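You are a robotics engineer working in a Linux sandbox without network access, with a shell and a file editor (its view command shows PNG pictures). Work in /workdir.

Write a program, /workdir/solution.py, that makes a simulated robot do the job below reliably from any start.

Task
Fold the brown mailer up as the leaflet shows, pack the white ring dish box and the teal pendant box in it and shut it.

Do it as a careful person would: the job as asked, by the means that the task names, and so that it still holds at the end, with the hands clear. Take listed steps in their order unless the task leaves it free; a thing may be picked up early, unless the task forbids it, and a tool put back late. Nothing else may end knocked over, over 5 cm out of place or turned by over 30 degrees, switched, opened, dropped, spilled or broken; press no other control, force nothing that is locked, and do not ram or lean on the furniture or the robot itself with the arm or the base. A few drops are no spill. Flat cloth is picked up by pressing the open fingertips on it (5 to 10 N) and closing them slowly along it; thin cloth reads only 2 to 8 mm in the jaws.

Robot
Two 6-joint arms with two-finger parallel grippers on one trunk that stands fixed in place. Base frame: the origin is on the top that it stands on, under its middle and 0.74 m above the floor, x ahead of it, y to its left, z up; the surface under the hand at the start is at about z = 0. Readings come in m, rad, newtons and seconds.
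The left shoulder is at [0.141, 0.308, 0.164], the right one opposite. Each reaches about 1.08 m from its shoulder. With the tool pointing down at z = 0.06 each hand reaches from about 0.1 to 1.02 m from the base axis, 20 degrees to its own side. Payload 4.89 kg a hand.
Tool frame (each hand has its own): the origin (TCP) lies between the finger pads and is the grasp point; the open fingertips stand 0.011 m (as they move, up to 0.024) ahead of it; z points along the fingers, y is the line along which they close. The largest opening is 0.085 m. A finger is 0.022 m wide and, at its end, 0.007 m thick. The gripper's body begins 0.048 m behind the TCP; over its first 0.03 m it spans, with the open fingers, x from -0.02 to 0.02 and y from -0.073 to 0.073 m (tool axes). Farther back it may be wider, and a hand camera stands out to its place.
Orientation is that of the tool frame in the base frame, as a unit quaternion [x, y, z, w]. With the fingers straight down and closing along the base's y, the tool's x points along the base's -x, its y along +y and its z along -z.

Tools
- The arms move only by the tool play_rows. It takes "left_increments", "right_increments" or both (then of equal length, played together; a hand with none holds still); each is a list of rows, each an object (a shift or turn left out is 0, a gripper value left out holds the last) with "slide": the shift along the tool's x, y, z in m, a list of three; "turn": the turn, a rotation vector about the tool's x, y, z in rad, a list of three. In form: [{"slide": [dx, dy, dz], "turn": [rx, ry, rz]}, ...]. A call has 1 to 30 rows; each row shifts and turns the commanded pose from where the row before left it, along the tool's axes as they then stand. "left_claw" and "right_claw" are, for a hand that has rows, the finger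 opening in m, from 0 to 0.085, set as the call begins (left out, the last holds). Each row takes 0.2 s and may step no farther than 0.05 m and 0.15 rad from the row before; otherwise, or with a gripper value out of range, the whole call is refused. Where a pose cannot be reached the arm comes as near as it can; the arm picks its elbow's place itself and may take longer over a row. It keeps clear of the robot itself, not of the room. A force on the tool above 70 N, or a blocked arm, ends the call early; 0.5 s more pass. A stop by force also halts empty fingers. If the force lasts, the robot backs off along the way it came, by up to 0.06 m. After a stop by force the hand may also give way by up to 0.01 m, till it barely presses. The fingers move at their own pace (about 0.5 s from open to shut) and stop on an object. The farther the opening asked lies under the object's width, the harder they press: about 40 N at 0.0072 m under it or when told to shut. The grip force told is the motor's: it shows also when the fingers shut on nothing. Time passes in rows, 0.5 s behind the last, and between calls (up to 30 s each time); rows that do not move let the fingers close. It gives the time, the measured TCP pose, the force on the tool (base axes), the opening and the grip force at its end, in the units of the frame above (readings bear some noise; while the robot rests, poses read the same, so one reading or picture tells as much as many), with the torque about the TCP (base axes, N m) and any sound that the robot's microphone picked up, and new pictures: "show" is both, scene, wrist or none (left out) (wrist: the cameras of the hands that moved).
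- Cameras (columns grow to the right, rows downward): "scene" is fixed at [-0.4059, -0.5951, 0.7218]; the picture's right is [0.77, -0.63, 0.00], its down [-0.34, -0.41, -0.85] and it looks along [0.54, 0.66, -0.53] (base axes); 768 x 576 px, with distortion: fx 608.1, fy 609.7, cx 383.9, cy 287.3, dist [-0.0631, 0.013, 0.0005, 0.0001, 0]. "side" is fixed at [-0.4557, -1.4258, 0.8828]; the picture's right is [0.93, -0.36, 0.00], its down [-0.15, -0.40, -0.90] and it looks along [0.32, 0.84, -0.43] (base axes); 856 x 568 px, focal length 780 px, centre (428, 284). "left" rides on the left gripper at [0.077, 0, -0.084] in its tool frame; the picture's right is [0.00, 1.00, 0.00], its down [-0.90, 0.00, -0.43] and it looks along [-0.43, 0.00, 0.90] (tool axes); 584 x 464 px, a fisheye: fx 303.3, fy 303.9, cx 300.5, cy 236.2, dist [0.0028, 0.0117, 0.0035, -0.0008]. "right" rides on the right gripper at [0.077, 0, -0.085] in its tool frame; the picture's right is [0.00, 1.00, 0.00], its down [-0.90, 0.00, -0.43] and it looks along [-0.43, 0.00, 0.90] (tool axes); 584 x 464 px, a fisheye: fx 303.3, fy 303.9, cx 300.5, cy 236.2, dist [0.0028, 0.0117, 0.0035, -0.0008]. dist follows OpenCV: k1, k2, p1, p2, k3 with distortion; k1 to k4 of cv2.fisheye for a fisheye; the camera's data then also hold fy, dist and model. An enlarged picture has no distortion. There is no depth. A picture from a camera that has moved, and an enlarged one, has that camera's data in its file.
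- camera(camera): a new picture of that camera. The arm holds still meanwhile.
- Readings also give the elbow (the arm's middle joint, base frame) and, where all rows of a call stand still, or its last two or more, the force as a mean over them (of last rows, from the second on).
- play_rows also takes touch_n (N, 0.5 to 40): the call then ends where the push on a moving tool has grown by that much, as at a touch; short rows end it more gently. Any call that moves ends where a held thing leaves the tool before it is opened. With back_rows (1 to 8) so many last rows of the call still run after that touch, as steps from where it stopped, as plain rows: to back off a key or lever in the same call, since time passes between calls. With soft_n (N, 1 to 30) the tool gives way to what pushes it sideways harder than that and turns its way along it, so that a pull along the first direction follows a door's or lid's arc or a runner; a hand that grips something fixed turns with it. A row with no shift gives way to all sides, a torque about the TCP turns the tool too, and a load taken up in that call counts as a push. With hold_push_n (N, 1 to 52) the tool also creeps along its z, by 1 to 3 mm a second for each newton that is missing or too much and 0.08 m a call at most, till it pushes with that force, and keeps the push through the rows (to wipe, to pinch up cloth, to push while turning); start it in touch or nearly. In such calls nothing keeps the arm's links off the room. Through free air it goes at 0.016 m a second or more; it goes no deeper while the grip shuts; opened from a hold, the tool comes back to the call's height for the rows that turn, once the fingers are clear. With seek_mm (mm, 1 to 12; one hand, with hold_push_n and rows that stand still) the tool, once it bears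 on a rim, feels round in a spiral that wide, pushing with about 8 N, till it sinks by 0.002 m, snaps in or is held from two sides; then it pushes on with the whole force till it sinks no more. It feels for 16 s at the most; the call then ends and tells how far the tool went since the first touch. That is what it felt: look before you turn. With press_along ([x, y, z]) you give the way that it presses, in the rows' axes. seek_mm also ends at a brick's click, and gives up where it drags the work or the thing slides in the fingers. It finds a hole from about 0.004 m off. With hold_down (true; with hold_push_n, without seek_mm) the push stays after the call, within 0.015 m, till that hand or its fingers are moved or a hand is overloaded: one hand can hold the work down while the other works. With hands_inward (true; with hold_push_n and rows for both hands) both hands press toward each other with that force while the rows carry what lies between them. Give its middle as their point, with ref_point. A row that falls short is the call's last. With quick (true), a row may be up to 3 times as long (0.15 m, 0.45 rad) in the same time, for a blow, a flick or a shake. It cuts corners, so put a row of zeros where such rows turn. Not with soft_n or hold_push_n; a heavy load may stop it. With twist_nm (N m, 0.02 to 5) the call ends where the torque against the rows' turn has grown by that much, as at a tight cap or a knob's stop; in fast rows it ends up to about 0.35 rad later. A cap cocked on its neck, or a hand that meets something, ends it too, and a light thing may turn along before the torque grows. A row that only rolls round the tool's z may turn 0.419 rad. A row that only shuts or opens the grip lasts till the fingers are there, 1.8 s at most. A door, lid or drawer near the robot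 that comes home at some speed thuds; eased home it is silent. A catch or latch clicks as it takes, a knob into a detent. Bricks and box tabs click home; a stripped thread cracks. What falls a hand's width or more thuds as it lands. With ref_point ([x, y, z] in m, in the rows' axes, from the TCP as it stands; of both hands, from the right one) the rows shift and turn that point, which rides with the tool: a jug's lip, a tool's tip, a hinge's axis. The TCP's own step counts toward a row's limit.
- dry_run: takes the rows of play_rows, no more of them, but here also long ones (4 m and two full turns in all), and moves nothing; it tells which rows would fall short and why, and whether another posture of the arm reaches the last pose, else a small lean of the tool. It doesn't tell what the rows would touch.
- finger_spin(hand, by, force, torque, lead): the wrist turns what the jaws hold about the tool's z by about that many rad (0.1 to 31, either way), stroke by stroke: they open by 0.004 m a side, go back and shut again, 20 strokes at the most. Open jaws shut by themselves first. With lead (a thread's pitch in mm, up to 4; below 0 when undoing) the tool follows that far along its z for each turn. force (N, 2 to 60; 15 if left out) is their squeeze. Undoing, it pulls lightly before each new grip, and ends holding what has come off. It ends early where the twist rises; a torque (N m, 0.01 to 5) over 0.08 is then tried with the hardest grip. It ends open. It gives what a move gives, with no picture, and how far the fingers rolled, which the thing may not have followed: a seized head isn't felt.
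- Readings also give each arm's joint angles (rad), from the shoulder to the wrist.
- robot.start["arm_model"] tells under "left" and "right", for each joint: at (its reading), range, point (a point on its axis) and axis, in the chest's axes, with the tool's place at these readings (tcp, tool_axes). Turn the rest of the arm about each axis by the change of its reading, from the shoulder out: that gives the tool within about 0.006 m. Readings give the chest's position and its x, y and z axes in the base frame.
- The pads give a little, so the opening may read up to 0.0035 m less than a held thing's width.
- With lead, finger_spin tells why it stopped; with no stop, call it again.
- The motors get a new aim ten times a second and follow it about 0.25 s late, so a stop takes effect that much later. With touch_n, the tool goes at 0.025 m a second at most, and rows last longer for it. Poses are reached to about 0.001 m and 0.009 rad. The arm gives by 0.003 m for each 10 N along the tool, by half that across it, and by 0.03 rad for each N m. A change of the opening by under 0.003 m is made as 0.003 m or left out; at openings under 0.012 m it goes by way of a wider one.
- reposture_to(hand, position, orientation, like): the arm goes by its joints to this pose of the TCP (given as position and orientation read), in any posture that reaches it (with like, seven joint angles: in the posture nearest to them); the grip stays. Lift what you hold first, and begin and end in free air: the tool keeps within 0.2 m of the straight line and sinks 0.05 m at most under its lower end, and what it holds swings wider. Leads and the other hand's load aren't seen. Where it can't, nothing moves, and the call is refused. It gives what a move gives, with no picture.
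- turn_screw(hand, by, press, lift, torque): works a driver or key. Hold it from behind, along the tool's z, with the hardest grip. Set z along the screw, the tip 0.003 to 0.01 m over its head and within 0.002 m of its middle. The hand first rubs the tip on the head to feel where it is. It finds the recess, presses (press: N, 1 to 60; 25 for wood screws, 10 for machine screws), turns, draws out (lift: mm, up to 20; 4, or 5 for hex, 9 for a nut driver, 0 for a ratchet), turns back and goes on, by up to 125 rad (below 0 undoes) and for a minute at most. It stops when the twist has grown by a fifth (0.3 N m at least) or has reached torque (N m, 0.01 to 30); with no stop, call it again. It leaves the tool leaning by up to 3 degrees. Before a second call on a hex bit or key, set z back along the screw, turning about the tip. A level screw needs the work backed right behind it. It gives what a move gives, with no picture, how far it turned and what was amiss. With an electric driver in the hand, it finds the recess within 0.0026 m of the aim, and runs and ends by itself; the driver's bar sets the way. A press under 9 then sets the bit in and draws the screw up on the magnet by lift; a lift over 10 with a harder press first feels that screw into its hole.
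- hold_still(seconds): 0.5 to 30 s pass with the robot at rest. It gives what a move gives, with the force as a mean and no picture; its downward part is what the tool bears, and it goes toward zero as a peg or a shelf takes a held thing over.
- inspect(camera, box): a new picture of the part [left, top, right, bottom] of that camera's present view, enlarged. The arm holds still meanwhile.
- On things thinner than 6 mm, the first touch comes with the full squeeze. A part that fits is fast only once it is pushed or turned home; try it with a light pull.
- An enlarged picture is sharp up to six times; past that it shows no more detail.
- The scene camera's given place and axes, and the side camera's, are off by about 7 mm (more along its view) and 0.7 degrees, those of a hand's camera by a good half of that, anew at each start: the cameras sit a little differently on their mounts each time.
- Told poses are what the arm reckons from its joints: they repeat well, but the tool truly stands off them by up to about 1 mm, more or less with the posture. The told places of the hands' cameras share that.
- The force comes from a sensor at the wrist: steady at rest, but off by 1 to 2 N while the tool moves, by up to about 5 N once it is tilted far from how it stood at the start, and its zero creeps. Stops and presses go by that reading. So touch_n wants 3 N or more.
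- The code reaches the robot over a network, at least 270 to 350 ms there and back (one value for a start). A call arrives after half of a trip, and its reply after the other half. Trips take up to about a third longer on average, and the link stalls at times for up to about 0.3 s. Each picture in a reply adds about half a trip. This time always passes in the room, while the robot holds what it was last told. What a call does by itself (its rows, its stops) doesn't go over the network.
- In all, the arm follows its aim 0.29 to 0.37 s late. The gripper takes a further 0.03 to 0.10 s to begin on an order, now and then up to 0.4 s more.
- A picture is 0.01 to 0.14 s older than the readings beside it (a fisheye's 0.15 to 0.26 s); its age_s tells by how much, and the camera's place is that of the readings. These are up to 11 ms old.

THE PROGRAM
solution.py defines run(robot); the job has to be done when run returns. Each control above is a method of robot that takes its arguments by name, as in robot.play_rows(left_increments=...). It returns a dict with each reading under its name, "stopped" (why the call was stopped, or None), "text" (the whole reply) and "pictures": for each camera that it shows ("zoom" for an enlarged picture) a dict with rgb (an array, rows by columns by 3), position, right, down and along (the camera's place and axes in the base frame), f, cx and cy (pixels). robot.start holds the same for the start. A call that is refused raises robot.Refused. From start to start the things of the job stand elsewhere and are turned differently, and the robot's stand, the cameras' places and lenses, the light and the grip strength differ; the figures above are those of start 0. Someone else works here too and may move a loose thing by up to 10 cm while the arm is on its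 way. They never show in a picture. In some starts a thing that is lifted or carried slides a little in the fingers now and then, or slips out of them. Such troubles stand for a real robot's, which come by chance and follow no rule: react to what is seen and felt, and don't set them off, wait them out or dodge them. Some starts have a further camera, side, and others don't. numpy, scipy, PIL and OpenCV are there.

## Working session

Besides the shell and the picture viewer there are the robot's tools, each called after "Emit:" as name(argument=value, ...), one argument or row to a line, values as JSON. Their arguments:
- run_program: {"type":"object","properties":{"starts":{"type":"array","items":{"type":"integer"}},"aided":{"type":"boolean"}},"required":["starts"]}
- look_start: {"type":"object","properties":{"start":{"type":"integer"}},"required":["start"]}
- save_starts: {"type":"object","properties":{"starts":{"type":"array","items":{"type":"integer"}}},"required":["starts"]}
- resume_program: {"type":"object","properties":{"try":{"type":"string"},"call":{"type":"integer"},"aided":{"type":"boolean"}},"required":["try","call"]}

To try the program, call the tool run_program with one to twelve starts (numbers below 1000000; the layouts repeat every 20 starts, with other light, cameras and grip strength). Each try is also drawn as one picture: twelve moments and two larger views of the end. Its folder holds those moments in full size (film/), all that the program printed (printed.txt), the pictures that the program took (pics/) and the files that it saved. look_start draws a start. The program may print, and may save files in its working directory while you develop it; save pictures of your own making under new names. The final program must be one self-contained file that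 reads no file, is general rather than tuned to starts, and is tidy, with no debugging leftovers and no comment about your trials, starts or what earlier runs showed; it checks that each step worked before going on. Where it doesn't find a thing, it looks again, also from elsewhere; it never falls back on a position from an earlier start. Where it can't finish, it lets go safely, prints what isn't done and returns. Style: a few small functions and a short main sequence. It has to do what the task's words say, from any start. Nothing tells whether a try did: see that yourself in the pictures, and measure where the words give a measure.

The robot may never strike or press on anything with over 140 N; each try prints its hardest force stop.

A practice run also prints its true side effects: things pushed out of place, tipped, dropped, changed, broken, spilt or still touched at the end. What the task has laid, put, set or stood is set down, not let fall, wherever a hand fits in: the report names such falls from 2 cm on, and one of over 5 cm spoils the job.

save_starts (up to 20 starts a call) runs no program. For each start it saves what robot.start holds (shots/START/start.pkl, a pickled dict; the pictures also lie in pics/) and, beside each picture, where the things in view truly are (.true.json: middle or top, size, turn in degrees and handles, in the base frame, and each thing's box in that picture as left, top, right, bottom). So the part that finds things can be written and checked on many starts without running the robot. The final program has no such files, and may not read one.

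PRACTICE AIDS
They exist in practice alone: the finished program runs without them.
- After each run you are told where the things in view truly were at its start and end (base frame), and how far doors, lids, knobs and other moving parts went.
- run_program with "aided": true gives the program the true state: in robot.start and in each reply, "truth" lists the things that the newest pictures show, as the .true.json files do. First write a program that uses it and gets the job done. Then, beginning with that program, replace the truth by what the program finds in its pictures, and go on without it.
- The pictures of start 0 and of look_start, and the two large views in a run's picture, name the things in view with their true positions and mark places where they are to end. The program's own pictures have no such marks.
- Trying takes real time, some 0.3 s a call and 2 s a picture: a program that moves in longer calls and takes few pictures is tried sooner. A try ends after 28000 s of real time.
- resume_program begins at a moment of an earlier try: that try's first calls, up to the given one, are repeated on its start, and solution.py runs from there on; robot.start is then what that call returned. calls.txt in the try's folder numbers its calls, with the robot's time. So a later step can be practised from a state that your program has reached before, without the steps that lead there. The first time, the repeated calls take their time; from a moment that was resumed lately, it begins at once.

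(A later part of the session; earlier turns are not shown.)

```bash
cd /workdir && wc -l dev/*.py && cat dev/motion.py
```

```text
    90 dev/base.py
    31 dev/cam.py
    56 dev/card.py
     6 dev/cl.py
    47 dev/data.py
   114 dev/dbg.py
    12 dev/e1.py
    17 dev/e10.py
    22 dev/e11.py
    38 dev/e12.py
    25 dev/e13.py
    18 dev/e2.py
    37 dev/e3.py
    25 dev/e4.py
    25 dev/e5.py
    28 dev/e6.py
    21 dev/e7.py
    27 dev/e8.py
    18 dev/e9.py
    13 dev/ed.py
    23 dev/kin.py
    45 dev/lay.py
     7 dev/lg.py
    48 dev/m1.py
    29 dev/m2.py
    12 dev/m3.py
    17 dev/m4.py
    29 dev/m5.py
    11 dev/m6.py
   147 dev/mock.py
   188 dev/motion.py
    14 dev/p1.py
    11 dev/p2.py
    18 dev/p3.py
    17 dev/p4.py
     8 dev/q1.py
   113 dev/room.py
   105 dev/scene.py
   212 dev/see.py
   596 dev/steps.py
   392 dev/steps_v1.py
    18 dev/t1.py
    12 dev/t2.py
    16 dev/t3.py
    27 dev/util.py
  2785 total
import re
from collections import namedtuple
from contextlib import suppress
from functools import partial
from itertools import product, starmap, takewhile

import cv2
import numpy as np
from scipy.spatial.distance import cdist
from scipy.spatial.transform import Rotation as Rot

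HANDS = ("left", "right")
OTHER = {"left": "right", "right": "left"}
ARM_BASE = {"left": np.array([0.06, 0.42]), "right": np.array([0.06, -0.42])}
OPEN, WIDE = 0.085, 0.08
UP = (0, 0, 1)


class Failed(Exception):
    """A step did not work."""


class Slipped(Failed):
    """A box left the fingers."""


def sin(deg):
    return np.sin(np.radians(deg))


def cos(deg):
    return np.cos(np.radians(deg))


def wrap(deg):
    return (deg + 180.0) % 360.0 - 180.0


def bearing(v):
    return np.degrees(np.arctan2(v[1], v[0]))


def rot(x=0.0, y=0.0, z=0.0):
    """Rotation matrix of a rotation vector in degrees."""
    return Rot.from_rotvec([x, y, z], degrees=True).as_matrix()


def tool(heading, lean=(0, 0)):
    """Fingers down, camera toward `heading`, wrist leaning by `lean` degrees along x and y."""
    return rot(-lean[1], lean[0]) @ rot(z=heading) @ np.diag([1.0, -1.0, -1.0])


def heading_and_lean(R):
    up = -R[:, 2]
    lean = up[:2] / max(np.hypot(*up[:2]), 1e-9) * np.degrees(np.arccos(np.clip(up[2], -1, 1)))
    return bearing(rot(-lean[1], lean[0]).T @ R[:, 0]), lean


def tip_ahead(opening):
    """How far the fingertips stand ahead of the TCP at this opening."""
    return np.sqrt(0.0575**2 - (opening / 2 - 0.0057) ** 2) - 0.0332


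class Arms:
    """Turns lists of poses into rows and keeps track of what was commanded."""

    def __init__(self, robot):
        self.robot, self.last = robot, robot.start
        self.aim = {h: self.pose(h) for h in HANDS}
        self.obstacles, self.loads = {"fixed": POLE}, {}

    def pose(self, hand):
        return np.array(self.last[hand + "_position"], float), Rot.from_quat(self.last[hand + "_orientation"]).as_matrix()

    def force(self, hand):
        return np.array(self.last[hand + "_contact_force"], float)

    def width(self, hand):
        return self.last[hand + "_grip_width"]

    def _steps(self, paths, step, turn):
        now = {h: self.aim[h] for h in paths}
        for i in range(max(map(len, paths.values()))):
            goal = {h: path[min(i, len(path) - 1)] for h, path in paths.items()}
            shift = {h: goal[h][0] - now[h][0] for h in paths}
            spin = {h: Rot.from_matrix(now[h][1].T @ goal[h][1]).as_rotvec() for h in paths}
            n = int(max(max(np.linalg.norm(shift[h]) / step, np.linalg.norm(spin[h]) / turn) for h in paths) - 1e-6) + 1
            for s in np.arange(1, n + 1) / n:
                yield {h: (now[h][0] + s * shift[h], now[h][1] @ Rot.from_rotvec(s * spin[h]).as_matrix()) for h in paths}
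            now = goal

    def _rows(self, hand, poses):
        for p, R in poses:
            (p0, R0), self.aim[hand] = self.aim[hand], (p, R)
            yield {"slide": (R0.T @ (p - p0)).tolist(), "turn": Rot.from_matrix(R0.T @ R).as_rotvec().tolist()}

    def go(self, paths, step=0.045, turn=0.145, **options):
        """Moves the hands together through their lists of poses. Goes on if card brushes off a pad or a jolt stops the idle hand."""
        steps, halts = list(self._steps(paths, step, turn)), 0
        while steps:
            batch, steps = steps[:30], steps[30:]
            rows = {h + "_increments": list(self._rows(h, [s[h] for s in batch])) for h in batch[0]}
            self.last = self.robot.play_rows(**rows, **options)
            trouble = self.last["stopped"] or "".join(f"{k}: {v}" for k, v in self.last.items() if "out of reach" in k)
            wanted, self.aim = self.aim, {h: self.pose(h) for h in HANDS} if trouble else self.aim
            if any(abs(self.width(h) - width) > 0.0045 for h, width in self.loads.items()):
                self.loads = {}
                self.go({h: [self.aim[h] if h in paths else wanted[h]] for h in HANDS})
                raise Slipped("a box is not in the fingers")
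            if trouble:
                row, halts = re.search(r"row (\d+)|$", trouble)[1] or 30, halts + 1
                if halts > 8 or not ("left the tool" in trouble or any(f"({h} hand)" in trouble for h in set(HANDS) - set(paths))):
                    raise Failed(trouble)
                rest = batch[min(int(row), len(batch)) - 1:] + steps
                steps = list(self._steps({h: [s.get(h, wanted[h]) for s in rest] for h in HANDS}, step, turn))

    def move(self, hand, *poses, claw=None, **options):
        self.go({hand: poses}, **options, **({} if claw is None else {hand + "_claw": float(claw)}))

    def wait(self, seconds):
        self.last = self.robot.hold_still(seconds=seconds)

    def travel(self, hand, goal, *then, height=0.08, claw=None):
        """Takes a hand to the goal through free air, and on through further poses."""
        opening = self.width(hand) if claw is None else claw
        other = arm_shape(OTHER[hand], self.aim[OTHER[hand]], self.width(OTHER[hand]))

        def gaps_at(pose):
            return gaps(arm_shape(hand, pose, opening, 0.055 * (hand in self.loads)), other, *self.obstacles.values())

        for margin in (0.02, 0.01, 0.003, -0.003):
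            way = route(hand, self.aim[hand], goal, height, margin, gaps_at)
            if way:
                self.move(hand, *way, *then, claw=claw)
                self.aim[hand] = self.pose(hand)[0], self.aim[hand][1]
                return
        raise Failed(f"there is no clear way for the {hand} hand")

    def rest(self, *hands):
        for hand in hands:
            self.travel(hand, resting(hand), height=0.11)

    def room(self, **hands):
        """The least clearance if hands stood at these poses and openings, and a hand left out at rest."""
        left, right = (arm_shape(h, *hands.get(h, (resting(h), 0))) for h in HANDS)
        return min(*gaps(left, right, self.obstacles["fixed"]), *gaps(right, left, self.obstacles["fixed"]))


def mirrored(hand, x, y, z, heading):
    """A pose of the left hand, or its mirror image for the right."""
    s = 1 if hand == "left" else -1
    return np.array([x, s * y, z]), tool(s * heading)


def resting(hand):
    return mirrored(hand, 0.3, 0.72, 0.36, 180)


def shifted(pose, x=0.0, y=0.0, z=0.0):
    return pose[0] + [x, y, z], pose[1]


class Frame:
    """Millimetre axes on the table: u along the mailer toward the working hand, v toward the lid; side -1 mirrors u."""

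    def __init__(self, x, y, yaw, side=1):
        self.place, self.side = np.array([x, y, yaw], float), side
        self.holder, self.worker = HANDS[::side]
        self.origin = np.array([x, y, 0.0])
        self.axes = rot(z=yaw) @ np.diag([side, 1.0, 1.0])

    def point(self, p):
        return self.origin + np.asarray(p, float) @ self.axes.T / 1000

    def pose(self, p, heading, lean=(0, 0), corner=(0, 0), opening=0.0):
        """TCP pose that brings a spot of the fingertips (`corner`, tool x and y in mm) to p."""
        R = self.axes @ tool(heading, lean)
        tip = R @ [corner[0] / 1000, corner[1] / 1000, tip_ahead(opening)]
        return self.point(p) - tip, R @ np.diag([1.0, self.side, 1.0])

    def at(self, place):
        return Frame(*place, self.side)

    def glide(self, *places, steps=6):
        """Frames on the way through these places."""
        stops = np.array([self.place, *places])
        stops[:, 2] = np.unwrap(stops[:, 2], period=360)
        return [self.at(p) for a, b in zip(stops, stops[1:]) for p in np.linspace(a, b, steps + 1)[1:]]
```

```bash
cd /workdir && cat dev/card.py dev/room.py
```

```text
# The blank in mm. Each panel: its parent, the way from its crease outward, the crease's distance, its outline.
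CARD = 3.0
BASE_U, BASE_V, WALL, LID, TUCK = 88.3, 52.4, 62.0, 101.8, 55.8
LID_V, TUCK_V = BASE_V + WALL, BASE_V + WALL + LID
TOP_U, INNER_U, EDGE_U, EAR_U, WING_U = 150.4, 157.2, 216.4, 85.0, 77.0


def blank_panels():
    def whole(half):
        return half + [(-u, v) for u, v in half[::-1]]

    corner = [(46.3 + 25 * cos(a), 247 + 25 * sin(a)) for a in range(0, 91, 18)]
    notch = [(11 * cos(a), -114.2 + 11 * sin(a)) for a in (0, 36, 72)]
    panels = {
        "base": ("table", (0, 1), -BASE_V, whole([(BASE_U, -BASE_V), (BASE_U, BASE_V)])),
        "front": ("base", (0, -1), BASE_V, whole([(85, -BASE_V), (85, -114.2)] + notch)),
        "back": ("base", (0, 1), BASE_V, whole([(85, BASE_V), (85, LID_V)])),
        "lid": ("back", (0, 1), LID_V, whole([(77, LID_V), (77, TUCK_V)])),
        "tuck": ("lid", (0, 1), TUCK_V, whole([(71.3, TUCK_V)] + corner)),
    }
    ear = [(85, 55.5), (85, 112), (108, 110.7), (133, 96.5), (133, 59), (129.5, 55.5)]
    wing = [(77, 117.5), (85, 118.5), (94, 122), (103, 128), (112, 137), (120, 146.5), (129, 160.5), (129, 191), (77, 209.5)]
    inner = [(INNER_U, 50), (EDGE_U, 48), (EDGE_U, 38), (219.3, 37), (219.3, 19), (EDGE_U, 18)]
    for s, m in ((1, "+"), (-1, "-")):
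        for name, parent, crease, outline in (
            ("front ear", "front", EAR_U, [(u, -v) for u, v in ear]),
            ("back ear", "back", EAR_U, ear),
            ("wing", "lid", WING_U, wing),
            ("outer", "base", BASE_U, [(BASE_U, 54), (TOP_U, 54), (TOP_U, -54), (BASE_U, -54)]),
            ("top", "outer" + m, TOP_U, [(TOP_U, 50.3), (INNER_U, 50.3), (INNER_U, -50.3), (TOP_U, -50.3)]),
            ("inner", "top" + m, INNER_U, inner + [(u, -v) for u, v in inner[::-1]]),
        ):
            panels[name + m] = (parent, (s, 0), crease, [(s * u, v) for u, v in outline])
    return panels


PANELS = blank_panels()


def fold(angles):
    """For each panel, the rotation and shift that carry its flat points to where these crease angles put them."""
    placed = {"table": (np.eye(3), np.zeros(3))}
    for name, (parent, out, crease, _) in PANELS.items():
        turn = rot(*np.array([out[1], -out[0]]) * angles.get(name, 0.0))
        pivot = np.array([out[0] * crease, out[1] * crease, CARD / 2])
        R, t = placed[parent]
        placed[name] = (R @ turn, t + R @ (pivot - turn @ pivot))
    return placed


def spot(angles, panel, u, v):
    """Where these crease angles put a point of a panel's outer face."""
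    R, t = fold(angles)[panel]
    return R @ (u, v, 0) + t


def rod(a, b, radius):
    """Spheres (x, y, z, radius) along a line."""
    centres = np.linspace(a, b, 2 + int(np.linalg.norm(np.subtract(a, b)) / radius))
    return np.c_[centres, np.full(len(centres), radius)]


POLE = np.vstack([rod((0, 0, 0.1), (-0.17, 0, 0.9), 0.02), (0, 0, 0.07, 0.052),
                  *(rod((-0.1, y, 0.09), (0.058, y, 0.09), 0.012) for y in (-0.018, 0.018))])
LINKS = ((3, 0.065), (4, 0.07), (9, 0.06), (4, 0.06), (11, 0.042), (5, 0.042), (4, 0.042))
LINK_RADII = np.concatenate([[radius] * count for count, radius in LINKS])
LINK_SHARES = np.vstack([np.linspace(*np.eye(14)[2 * i:2 * i + 2], count) for i, (count, _) in enumerate(LINKS)])
STRIDE = np.array([0.025, 3.5, 0.025, 8, 5, 5])
Shape = namedtuple("Shape", "upper fore hand play")


def arm_shape(hand, pose, opening, load=0.0):
    """Spheres round the upper arm, the forearm and the hand, and the play left in the joints."""
    p, R = pose
    s = 1 if hand == "right" else -1
    shoulder, wrist = np.append(ARM_BASE[hand], 0.164), p - 0.242 * R[:, 2]
    out = (wrist - shoulder)[:2]
    azimuth = bearing(out) - s * np.degrees(np.arcsin(0.134 / max(np.hypot(*out), 0.134)))
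    ahead, aside = np.array([cos(azimuth), sin(azimuth), 0]), s * np.array([-sin(azimuth), cos(azimuth), 0])
    axis = s * np.cross(R[:, 2], aside)
    knee = wrist - 0.1 * axis / np.linalg.norm(axis)
    end = knee - 0.127 * aside
    span = np.array([(end - shoulder) @ ahead, end[2] - shoulder[2]])
    reach = np.hypot(*span)
    rise = bearing(span) + np.degrees(np.arccos(min((0.425**2 + reach**2 - 0.392**2) / (0.85 * reach), 1)))
    elbow = shoulder + 0.425 * (cos(rise) * ahead + [0, 0, sin(rise)])
    joints = [shoulder - [0, 0, 0.1], shoulder, shoulder, shoulder + 0.16 * aside, shoulder + 0.138 * aside, elbow + 0.138 * aside,
              elbow, elbow + 0.147 * aside, elbow, end, end - 0.02 * aside, knee, knee, wrist]
    links = np.column_stack([LINK_SHARES @ joints, LINK_RADII])
    half = 500 * opening
    parts = np.array([(0, k * y, z, r) for k in (-1, 1) for y, z, r in ((half, 10, 13), (half + 13, -20, 19), (45, -58, 23))]
                     + [(0, 0, z, 39 if z > -140 else 44) for z in range(-85, -266, -30)]
                     + [(82, 0, -101, 23), (-37, 0, -104, 24), (0, 0, 0, 1000 * load)]) / 1000
    twist = abs(bearing([-R[:, 0] @ axis, R[:, 1] @ axis]))
    play = min(reach - 0.152, 0.79 - reach, np.hypot(*out) - 0.19, (170 - twist) / 500)
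    return Shape(links[:16], links[16:], np.column_stack([p + parts[:, :3] @ R.T, parts[:, 3]]), play)


def gap(a, b):
    return (cdist(a[:, :3], b[:, :3]) - a[:, 3:] - b[:, 3]).min(initial=1)


def gaps(arm, other, *obstacles):
    """An arm's clearances, in m: in its joints, to itself, to the other arm and to each set of spheres."""
    between = [gap(np.vstack([a.upper, a.fore]), np.vstack([b.fore, b.hand])) - 0.022 for a, b in ((arm, other), (other, arm))]
    return np.array([arm.play, gap(arm.hand, arm.upper) - 0.008, gap(arm.hand, other.hand), *between,
                     *(gap(np.vstack([arm.fore, arm.hand]), spheres) for spheres in obstacles)])


def polar(hand, pose):
    """Reach, azimuth, height, wrist twist and lean of a pose, seen from the arm's base."""
    p, R = pose
    heading, lean = heading_and_lean(R)
    out = p[:2] - ARM_BASE[hand]
    inward = bearing([0.3, 0] - ARM_BASE[hand])
    azimuth = inward + wrap(bearing(out) - inward)
    offset = np.sign(inward) * np.degrees(np.arcsin(0.134 / max(np.hypot(*out), 0.2)))
    return np.r_[np.hypot(*out), azimuth, p[2], wrap(heading - azimuth + offset - 180) - offset, lean]


def cartesian(hand, polar_pose):
    r, azimuth, z, twist, *lean = polar_pose
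    return np.append(ARM_BASE[hand] + [r * cos(azimuth), r * sin(azimuth)], z), tool(twist + azimuth + 180, lean)


def line(a, b, stride=STRIDE):
    return np.linspace(a, b, 2 + int(np.abs((b - a) / stride).max()))[1:]


def grow(tree, target, free):
    """Extends the tree's nearest branch toward the target as far as the way is free, and gives that branch."""
    branch = tree[cdist([b[-1] / STRIDE for b in tree], [target / STRIDE]).argmin()]
    reached = list(takewhile(free, line(branch[-1], target)))
    tree += [branch + [q] for q in reached[::-4]]
    return branch + reached[-1:]


def straighten(stops, free):
    for pull in (1, 1, 0.5, 1, 0.5, 0.25, 1):
        for k in range(len(stops) - 2, 0, -1):
            q = stops[k] + pull * ((stops[k - 1] + stops[k + 1]) / 2 - stops[k])
            if all(map(free, [*line(stops[k - 1], q), *line(q, stops[k + 1])])):
                stops[k:k + 1] = [q] if pull < 1 else []
    return stops


def route(hand, start, goal, height, margin, gaps_at):
    """A clear way that keeps above `height` between its ends: straight over if possible, else grown at random from both."""
    ends = [(pose[0], gaps_at(pose)) for pose in (start, goal)]

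    def free(q):
        p, R = cartesian(hand, q)
        floor = min(height, *(end[2] + 2 * np.hypot(*(p - end)[:2]) for end, _ in ends))
        need = np.minimum(*(left - 0.004 + 0.05 * np.linalg.norm(p - end) for end, left in ends)).clip(max=margin)
        return p[2] > floor - 0.001 and all(gaps_at((p, R)) > need)

    first, last, chance = polar(hand, start), polar(hand, goal), np.random.default_rng(0)
    trees = [[first]], [[last]]
    for i in range(700):
        target = first + (last - first) * chance.random(6) + STRIDE * chance.normal(0, 3, 6) if i > 1 else trees[i][0][0].copy()
        target[2] = chance.uniform(height, 0.5) if i > 1 else max(height, target[2])
        branch = grow(trees[i % 2], target, free)
        mate = grow(trees[1 - i % 2], branch[-1], free)
        if np.allclose(branch[-1], mate[-1]):
            stops = straighten((branch + mate[::-1])[::-1 if i % 2 else 1], free)
            return [cartesian(hand, q) for a, b in zip(stops, stops[1:]) for q in line(a, b, 4 * STRIDE)]
    return None
```

```bash
cd /workdir && cat dev/see.py dev/scene.py
```

```text
TABLE_COLOUR = np.float32([1.04, 1.0, 1.39])
CELL = 0.004
GRID = np.stack(np.meshgrid(np.arange(-0.5, 0.8, CELL), np.arange(-1.0, 1.0, CELL), [0.0], indexing="ij"), -1)[:, :, 0]


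def grown(mask, by):
    return cv2.distanceTransform(np.uint8(~mask), cv2.DIST_L2, 3) <= by


def bands(mask, width):
    return mask & grown(~mask, width), grown(mask, width) & ~mask


class Picture:
    """A hand camera's picture, balanced on the colour of the table and sorted by what each pixel shows."""

    def __init__(self, hand, shot, mount):
        self.hand, self.shot, self.mount = hand, shot, mount
        rgb = cv2.GaussianBlur(np.float32(shot["rgb"]), (0, 0), 0.8)
        r, g, b = cv2.split(rgb)
        purple = (b - g) / (g + 20) * (r > 0.85 * g)
        r, g, b = cv2.split(rgb * TABLE_COLOUR / np.median(rgb[purple >= 0.5 * np.percentile(purple, 98)], axis=0))
        self.table = (b > 1.2 * g + 0.03) & (r > 0.88 * g)
        card = (r > 1.28 * b + 0.03) & (r > 1.08 * g)
        teal = (g > 1.25 * r + 0.03) & (b < 1.1 * g)
        white = (g > 0.9) & (abs(r - b) < 0.16 * g) & ~teal
        self.shows, self.known = {"card": card, "teal": teal, "white": white}, self.table | card | teal | white
        thing = ~self.table & ~card & (g > 0.45)
        self.rims = {"card": (grown(card, 2), b - 0.66 * r), **dict.fromkeys(("teal", "white"), (grown(thing, 2), np.maximum(b - g, 0)))}
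        self.backdrop = grown(self.table | (g > 0.8) & ~card, 1)

    def edges(self, points):
        """How sharply the brightness changes where these points appear; the cut edges of card stand out most."""
        fine, coarse = (cv2.GaussianBlur(np.log(np.float32(self.shot["rgb"][..., 0]) + 20), (0, 0), blur) for blur in (0.7, 1.6))
        return sample(cv2.GaussianBlur(abs(fine - coarse), (0, 0), 1.2) * self.rims["card"][0], self.project(points))

    def ground(self, colour):
        return self.table if colour == "card" else self.table | self.shows["card"]

    def camera(self, error=0.0):
        told, off = np.array([self.shot[k] for k in ("right", "down", "along")]).T, self.mount + error
        return self.shot["position"] + told @ off[:3], told @ Rot.from_rotvec(off[3:]).as_matrix()

    def project(self, points, error=0.0):
        position, axes = self.camera(error)
        d, shot = (points - position) @ axes, self.shot
        radius = np.linalg.norm(d[..., :2], axis=-1, keepdims=True) + 1e-12
        angle = np.arctan2(radius, d[..., 2:])
        bent = angle * np.polyval([*shot["dist"][::-1], 1], np.minimum(angle, 1.3) ** 2)
        return d[..., :2] / radius * bent * (shot["f"], shot["fy"]) + (shot["cx"], shot["cy"])

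    def cover(self, slabs):
        """The pixels that these slabs would cover."""
        mask = np.zeros(self.table.shape, np.uint8)
        for slab in np.split(np.int32(16 * self.project(np.vstack(slabs))), np.cumsum([len(s) for s in slabs[:-1]])):
            for share in np.linspace(0, 1, 2 + np.abs(slab[:, 1] - slab[:, 0]).max() // 48):
                cv2.fillPoly(mask, [np.int32(slab[:, 0] + share * (slab[:, 1] - slab[:, 0]))], 1, shift=4)
        return mask > 0

    def outline(self, slabs, colour, reach, error):
        """Matches the slabs' outline to the picture: which points, across which way, and how many pixels off."""
        inside, outside = self.rims[colour]
        pixels = self.project(np.vstack(slabs), error)
        ends = [self.project(np.vstack([np.roll(s[:, 0], k, 0) for s in slabs]), error) for k in (1, -1)]
        normal = (ends[1] - ends[0]) @ [[0, 1], [-1, 0]]
        normal = np.vstack([normal, -normal]) / np.tile(np.linalg.norm(normal, axis=1) + 1e-9, 2)[:, None]
        index = np.tile(np.arange(len(pixels)), 2)
        face = np.einsum("nfk,nk->nf", pixels[index], normal).argmax(1)
        steps = np.arange(-reach - 2, reach + 3)
        probes = pixels[index, face][:, None] + steps[:, None] * normal[:, None]
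        bare = sample(self.cover(slabs), probes[:, reach + 4:reach + 6 + reach // 3]).max(1) < 0.5
        profile = sample(outside, probes)
        rise = profile[:, 2:] - profile[:, :-2]
        score = np.minimum(rise[:, 1:-1], 0.15 + 0.2 * rise[:, 1:-1]) * (1 - 0.3 * abs(steps[2:-2]) / reach)
        score *= sample(inside, probes[:, :-4]) * sample(self.backdrop, probes[:, 4:])
        best, rows = score.argmax(1), np.arange(len(score))
        before, peak, after = (rise[rows, best + k] for k in range(3))
        keep = bare & (score.max(1) > 0.09) & (peak >= before) & (peak > after)
        off = best - reach + 0.5 * (after - before) / np.maximum(2 * peak - before - after, 1e-6)
        return (index[keep], face[keep]), normal[keep], off[keep]


def sample(image, pixels):
    return cv2.remap(np.float32(image), np.float32(pixels), None, cv2.INTER_LINEAR)


def slab(corners, thickness, step=6.0):
    """Points round an outline, on the lower and the upper face of a plate."""
    corners = np.array(corners, float)
    rim = np.vstack([np.linspace(a, b, int(np.hypot(*(b - a)) / step) + 1, endpoint=False) for a, b in zip(corners, np.roll(corners, -1, 0))])
    return np.stack([np.c_[rim, np.full(len(rim), z)] for z in (0, thickness)], 1)


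def oblong(length, near, far):
    return [(-length / 2, near), (length / 2, near), (length / 2, far), (-length / 2, far)]


PLATES = {name: slab(panel[3], CARD) for name, panel in PANELS.items()}
BOXES = {"white": (108, 54, 20), "teal": (52, 52, 18)}


def mailer_slabs(place, angles):
    frame = Frame(*place)
    return [frame.point(PLATES[name] @ R.T + t) for name, (R, t) in fold(angles).items() if name in PLATES]


def box_slabs(colour, place, floor=0):
    length, width, height = BOXES[colour]
    return [Frame(*place).point(slab(oblong(length, -width / 2, width / 2), height, 3) + (0, 0, floor))]


def leaflet_slabs(place):
    return [Frame(*place).point(slab(oblong(420, -95, 95), 2))]


def match(pictures, slabs, colour):
    """How well the slabs' outline parts this colour from the ground: near 1 if wholly, under 0.5 if not at all."""
    right, wrong = np.zeros(2), np.full(2, 50.0)
    for picture in pictures:
        (inner, outer), own, ground = bands(picture.cover(slabs), 5), picture.shows[colour], picture.ground(colour)
        right += (inner & own).sum(), (outer & ground).sum()
        wrong += (inner & ground).sum(), (outer & own).sum()
    return min(right / (right + wrong))


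def rough_angle(pictures, place, angles, crease):
    """The angle of a crease, as near its expected one as may be, at which the mailer covers the most card and the least else."""
    def merit(change):
        slabs = mailer_slabs(place, {**angles, crease: angles[crease] + change})
        return sum((1.0 * p.shows["card"] - p.backdrop)[p.cover(slabs)].sum() - 25 * abs(change) for p in pictures)

    return angles[crease] + max((change for change in range(-90, 31, 5) if angles[crease] + change > -15), key=merit)


def flap_angle(pictures, place, angles, flap):
    """The angle at which a flap's rim lies on edges in the pictures, for flaps that are seen against other card."""
    trials = np.arange(-20, 130, 2.0)
    rims = [PLATES[flap].mean(1) @ R.T + t for R, t in (fold({**angles, flap: angle})[flap] for angle in trials)]
    return trials[sum(picture.edges(Frame(*place).point(rims)).sum(1) for picture in pictures).argmax()]


def plan_view(pictures, layer, z=0.0):
    """For each cell of the level z, the mean of a layer over the pictures that show the cell."""
    total, count = 0.0, 0.0
    for picture in pictures:
        pixels = picture.project(GRID + (0, 0, z))
        total, count = total + sample(layer(picture), pixels), count + sample(picture.known, pixels)
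    return total / np.maximum(count, 1)


def footprint(slabs, origin=GRID[0, 0, :2], size=GRID.shape[:2]):
    mask = np.zeros(size, np.uint8)
    for part in slabs:
        cv2.fillPoly(mask, [np.int32(np.round((part[:, 0, :2] - origin) / CELL))[:, ::-1]], 1)
    return mask > 0


def likeliest(pictures, slabs_at, colour, z=0.0):
    """The place where a shape has the most of this colour within it and of the ground round it, and that share."""
    layers = plan_view(pictures, lambda p: p.shows[colour], z), plan_view(pictures, lambda p: p.ground(colour), z)
    half = int(max(np.linalg.norm(part[..., :2], axis=-1).max() for part in slabs_at((0, 0, 0))) / CELL) + 6
    found = []
    for yaw in np.arange(-180, 180, 4.0):
        rims = bands(footprint(slabs_at((0, 0, yaw)), -half * CELL, (2 * half + 1,) * 2), 4)
        score = np.prod([cv2.filter2D(layer, -1, rim / rim.sum()) for layer, rim in zip(layers, rims)], 0)
        found.append((score.max(), *GRID.reshape(-1, 3)[score.argmax(), :2], yaw))
    return np.array(max(found)[1:]), max(found)[0]


class Sight:
    """Fits shapes to the hand cameras' pictures, and learns on the way how these cameras sit on their mounts."""

    def __init__(self):
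        self.mounts = np.zeros((2, 6))
        self.sureness = np.diag(np.tile([0.004] * 3 + [0.007] * 3, 2) ** -2.0)

    def picture(self, hand, shot):
        return Picture(hand, shot, self.mounts[HANDS.index(hand)])

    def fit(self, pictures, slabs_at, colour, guess, spread, reaches=(16, 10, 6, 4, 3), learn=False):
        """Moves a shape's numbers from the guess till its outline lies on the pictures'. Gives them and their uncertainty."""
        n, m = len(guess), len(guess) + 12
        start = np.r_[guess, np.zeros(12 + 6 * len(pictures))]
        prior = np.diag(np.r_[spread, np.ones(12), np.tile([0.0004] * 3 + [0.0012] * 3, len(pictures))] ** -2.0)
        prior[n:m, n:m], x = self.sureness, start.copy()
        for reach in reaches:
            slabs, rows, offs = slabs_at(x[:n]), [], []
            points = np.vstack(slabs)
            motion = np.stack([(np.vstack(slabs_at(x[:n] + d)) - points) / 1e-4 for d in 1e-4 * np.eye(n)], -1)
            for i, picture in enumerate(pictures):
                mount, own = (slice(k, k + 6) for k in (n + 6 * HANDS.index(picture.hand), m + 6 * i))
                error = x[mount] + x[own]
                which, normal, off = picture.outline(slabs, colour, reach, error)
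                seen, (position, axes) = points[which], picture.camera(error)
                slope = np.einsum("njk,nk->nj", picture.project(seen[:, None] + 1e-5 * np.eye(3), error) - picture.project(seen[:, None], error), normal) / 1e-5
                J = np.zeros((len(off), len(x)))
                J[:, :n] = np.einsum("nj,njp->np", slope, motion[which])
                J[:, mount] = J[:, own] = -np.c_[slope @ axes, np.cross(seen - position, slope) @ axes]
                rows.append(J)
                offs.append(off)
            J, off, step = np.vstack(rows), np.concatenate(offs), np.zeros(len(x))
            for tolerance in reach * np.array([1, 0.5, 0.25, 0.25]):
                weight = 1.5 / reach / (1 + ((off - J @ step) / tolerance) ** 2) ** 2
                covariance = np.linalg.inv(prior + J.T * weight @ J)
                step = covariance @ (J.T * weight @ off + prior @ (start - x))
            x += step
        if learn:
            self.mounts += x[n:m].reshape(2, 6)
            self.sureness = np.linalg.inv(covariance[n:m, n:m])
        return x[:n], np.sqrt(np.diag(covariance)[:n])


SURVEYS = (((0.3, 0.72, 0.36, 110), (0.38, 0.62, 0.36, 180), (0.3, 0.15, 0.36, 180), (0.17, 0.12, 0.36, 60), (0.4, 0.3, 0.36, 60)),
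           ((0.1, 0.8, 0.33, 150), (0.42, 0.5, 0.33, 90), (0.35, 0.0, 0.33, 120), (0.05, 0.13, 0.33, 30)))


def spheres(points, radius):
    return np.c_[points, np.full(len(points), radius)]


def raised(place, angles):
    """Points on the rims of the mailer's panels that stand off the table."""
    rim = np.vstack(mailer_slabs(place, angles))[::2, 0]
    return spheres(rim[rim[:, 2] > 0.012], 0.0)


class Scene:
    """Where the things lie, each known by its colour, and how far the mailer's creases are folded."""

    def __init__(self, arms):
        self.arms, self.sight = arms, Sight()
        self.places, self.angles = {}, {}
        self.leaflet = self.table = self.side = self.holder = None

    def frame(self, side=None):
        return Frame(*self.places["card"], side or self.side)

    def slabs(self, colour, place):
        return mailer_slabs(place, self.angles) if colour == "card" else box_slabs(colour, place)

    def shoot(self, *hands):
        return [self.sight.picture(h, self.arms.robot.camera(camera=h)["pictures"][h]) for h in hands]

    def find(self, colour, pictures):
        """Looks for a thing anywhere in the pictures."""
        slabs_at = partial(self.slabs, colour)
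        guess, share = likeliest(pictures, slabs_at, colour, 0.019 if colour in BOXES else 0.0)
        if share < 0.2:
            return False
        reaches = (8, 5, 3) if colour in BOXES else (16, 10, 6, 4, 3)
        place, _ = self.sight.fit(pictures, slabs_at, colour, guess, (0.02, 0.02, 8), reaches, learn=not self.places)
        if match(pictures, slabs_at(place), colour) < 0.55:
            return False
        self.places[colour] = place
        return True

    def search(self, colours, hands):
        """Takes pictures from all round till they show these things, and gives the pictures."""
        arms, pictures = self.arms, []
        for spots in SURVEYS:
            for hand in hands:
                for pose in (mirrored(hand, *spot) for spot in spots):
                    if arms.room(**{hand: (pose, OPEN), OTHER[hand]: (arms.aim[OTHER[hand]], OPEN)}) > 0.005:
                        arms.travel(hand, pose, height=0.33, claw=OPEN)
                        pictures += self.shoot(hand)
                arms.rest(hand)
            if all(self.find(colour, pictures) for colour in colours):
                return pictures
        raise Failed("the mailer or a box is nowhere to be seen")

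    def chart(self, pictures):
        """Notes the bare part of the table, the leaflet's sloping face and the wall behind it."""
        (x, y, yaw), _ = likeliest(pictures, leaflet_slabs, "white")
        self.leaflet = max((Frame(x, y, yaw + turn) for turn in (0, 180)), key=lambda f: f.axes[:, 1] @ (f.origin - self.frame().origin))
        bare = ~grown(plan_view(pictures, lambda p: p.table) < 0.4, 1)
        self.table = grown(bare, 2) | grown(footprint(sum((self.slabs(*known) for known in self.places.items()), [])), 8)
        back = np.sign(self.leaflet.axes[0, 1])
        wall = [back * (100 + np.percentile(back * GRID[bare][:, 0], 99.5)), 0, 0.3, 100]
        face = [(u, 180 * t - 85, 260 * t) for u in range(-200, 201, 20) for t in np.linspace(0, 1, 16)]
        self.arms.obstacles["fixed"] = np.vstack([POLE, spheres(self.leaflet.point(face), 0.012), wall])

    def expect(self, angles, place=None):
        """Takes the mailer to be in this state."""
        self.angles.update(angles)
        if place is not None:
            self.places["card"] = np.array(place, float)
        self.arms.obstacles["mailer"] = raised(self.places["card"], self.angles)

    def look(self, hands, expected=()):
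        """Measures the mailer's place and its creases anew. Tells whether it is about as it was taken to be."""
        self.expect(expected)
        return self.measure(self.shoot(*hands), expected)

    def holds(self, hand, colour, floor):
        """Tells whether a box is seen to lie in the mailer."""
        (picture,) = self.shoot(hand)
        inside = picture.cover([self.frame().point(slab(oblong(150, -48, 48), floor + BOXES[colour][2]))])
        return picture.shows[colour][inside].sum() > 0.25 * picture.cover(box_slabs(colour, self.places["card"], floor)).sum()

    def measure(self, pictures, loose):
        place, angles = self.places["card"], dict(self.angles)
        flaps = [name for name in loose if "ear" in name or "wing" in name]

        def slabs_at(x):
            return mailer_slabs(x[:3], dict(zip(angles, x[3:])))

        for name in loose:
            angles[name] = rough_angle(pictures, place, angles, name)
        spread = np.r_[0.01, 0.01, 3, [8 if name in loose else 1.5 for name in angles]]
        x, _ = self.sight.fit(pictures, slabs_at, "card", np.r_[place, list(angles.values())], spread, (24, 16, 10, 6, 4, 3))
        if match(pictures, slabs_at(x), "card") < 0.75:
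            return False
        self.expect(dict(zip(angles, x[3:])), x[:3])
        self.expect({name: flap_angle(pictures, x[:3], self.angles, name) for name in flaps})
        return True
```

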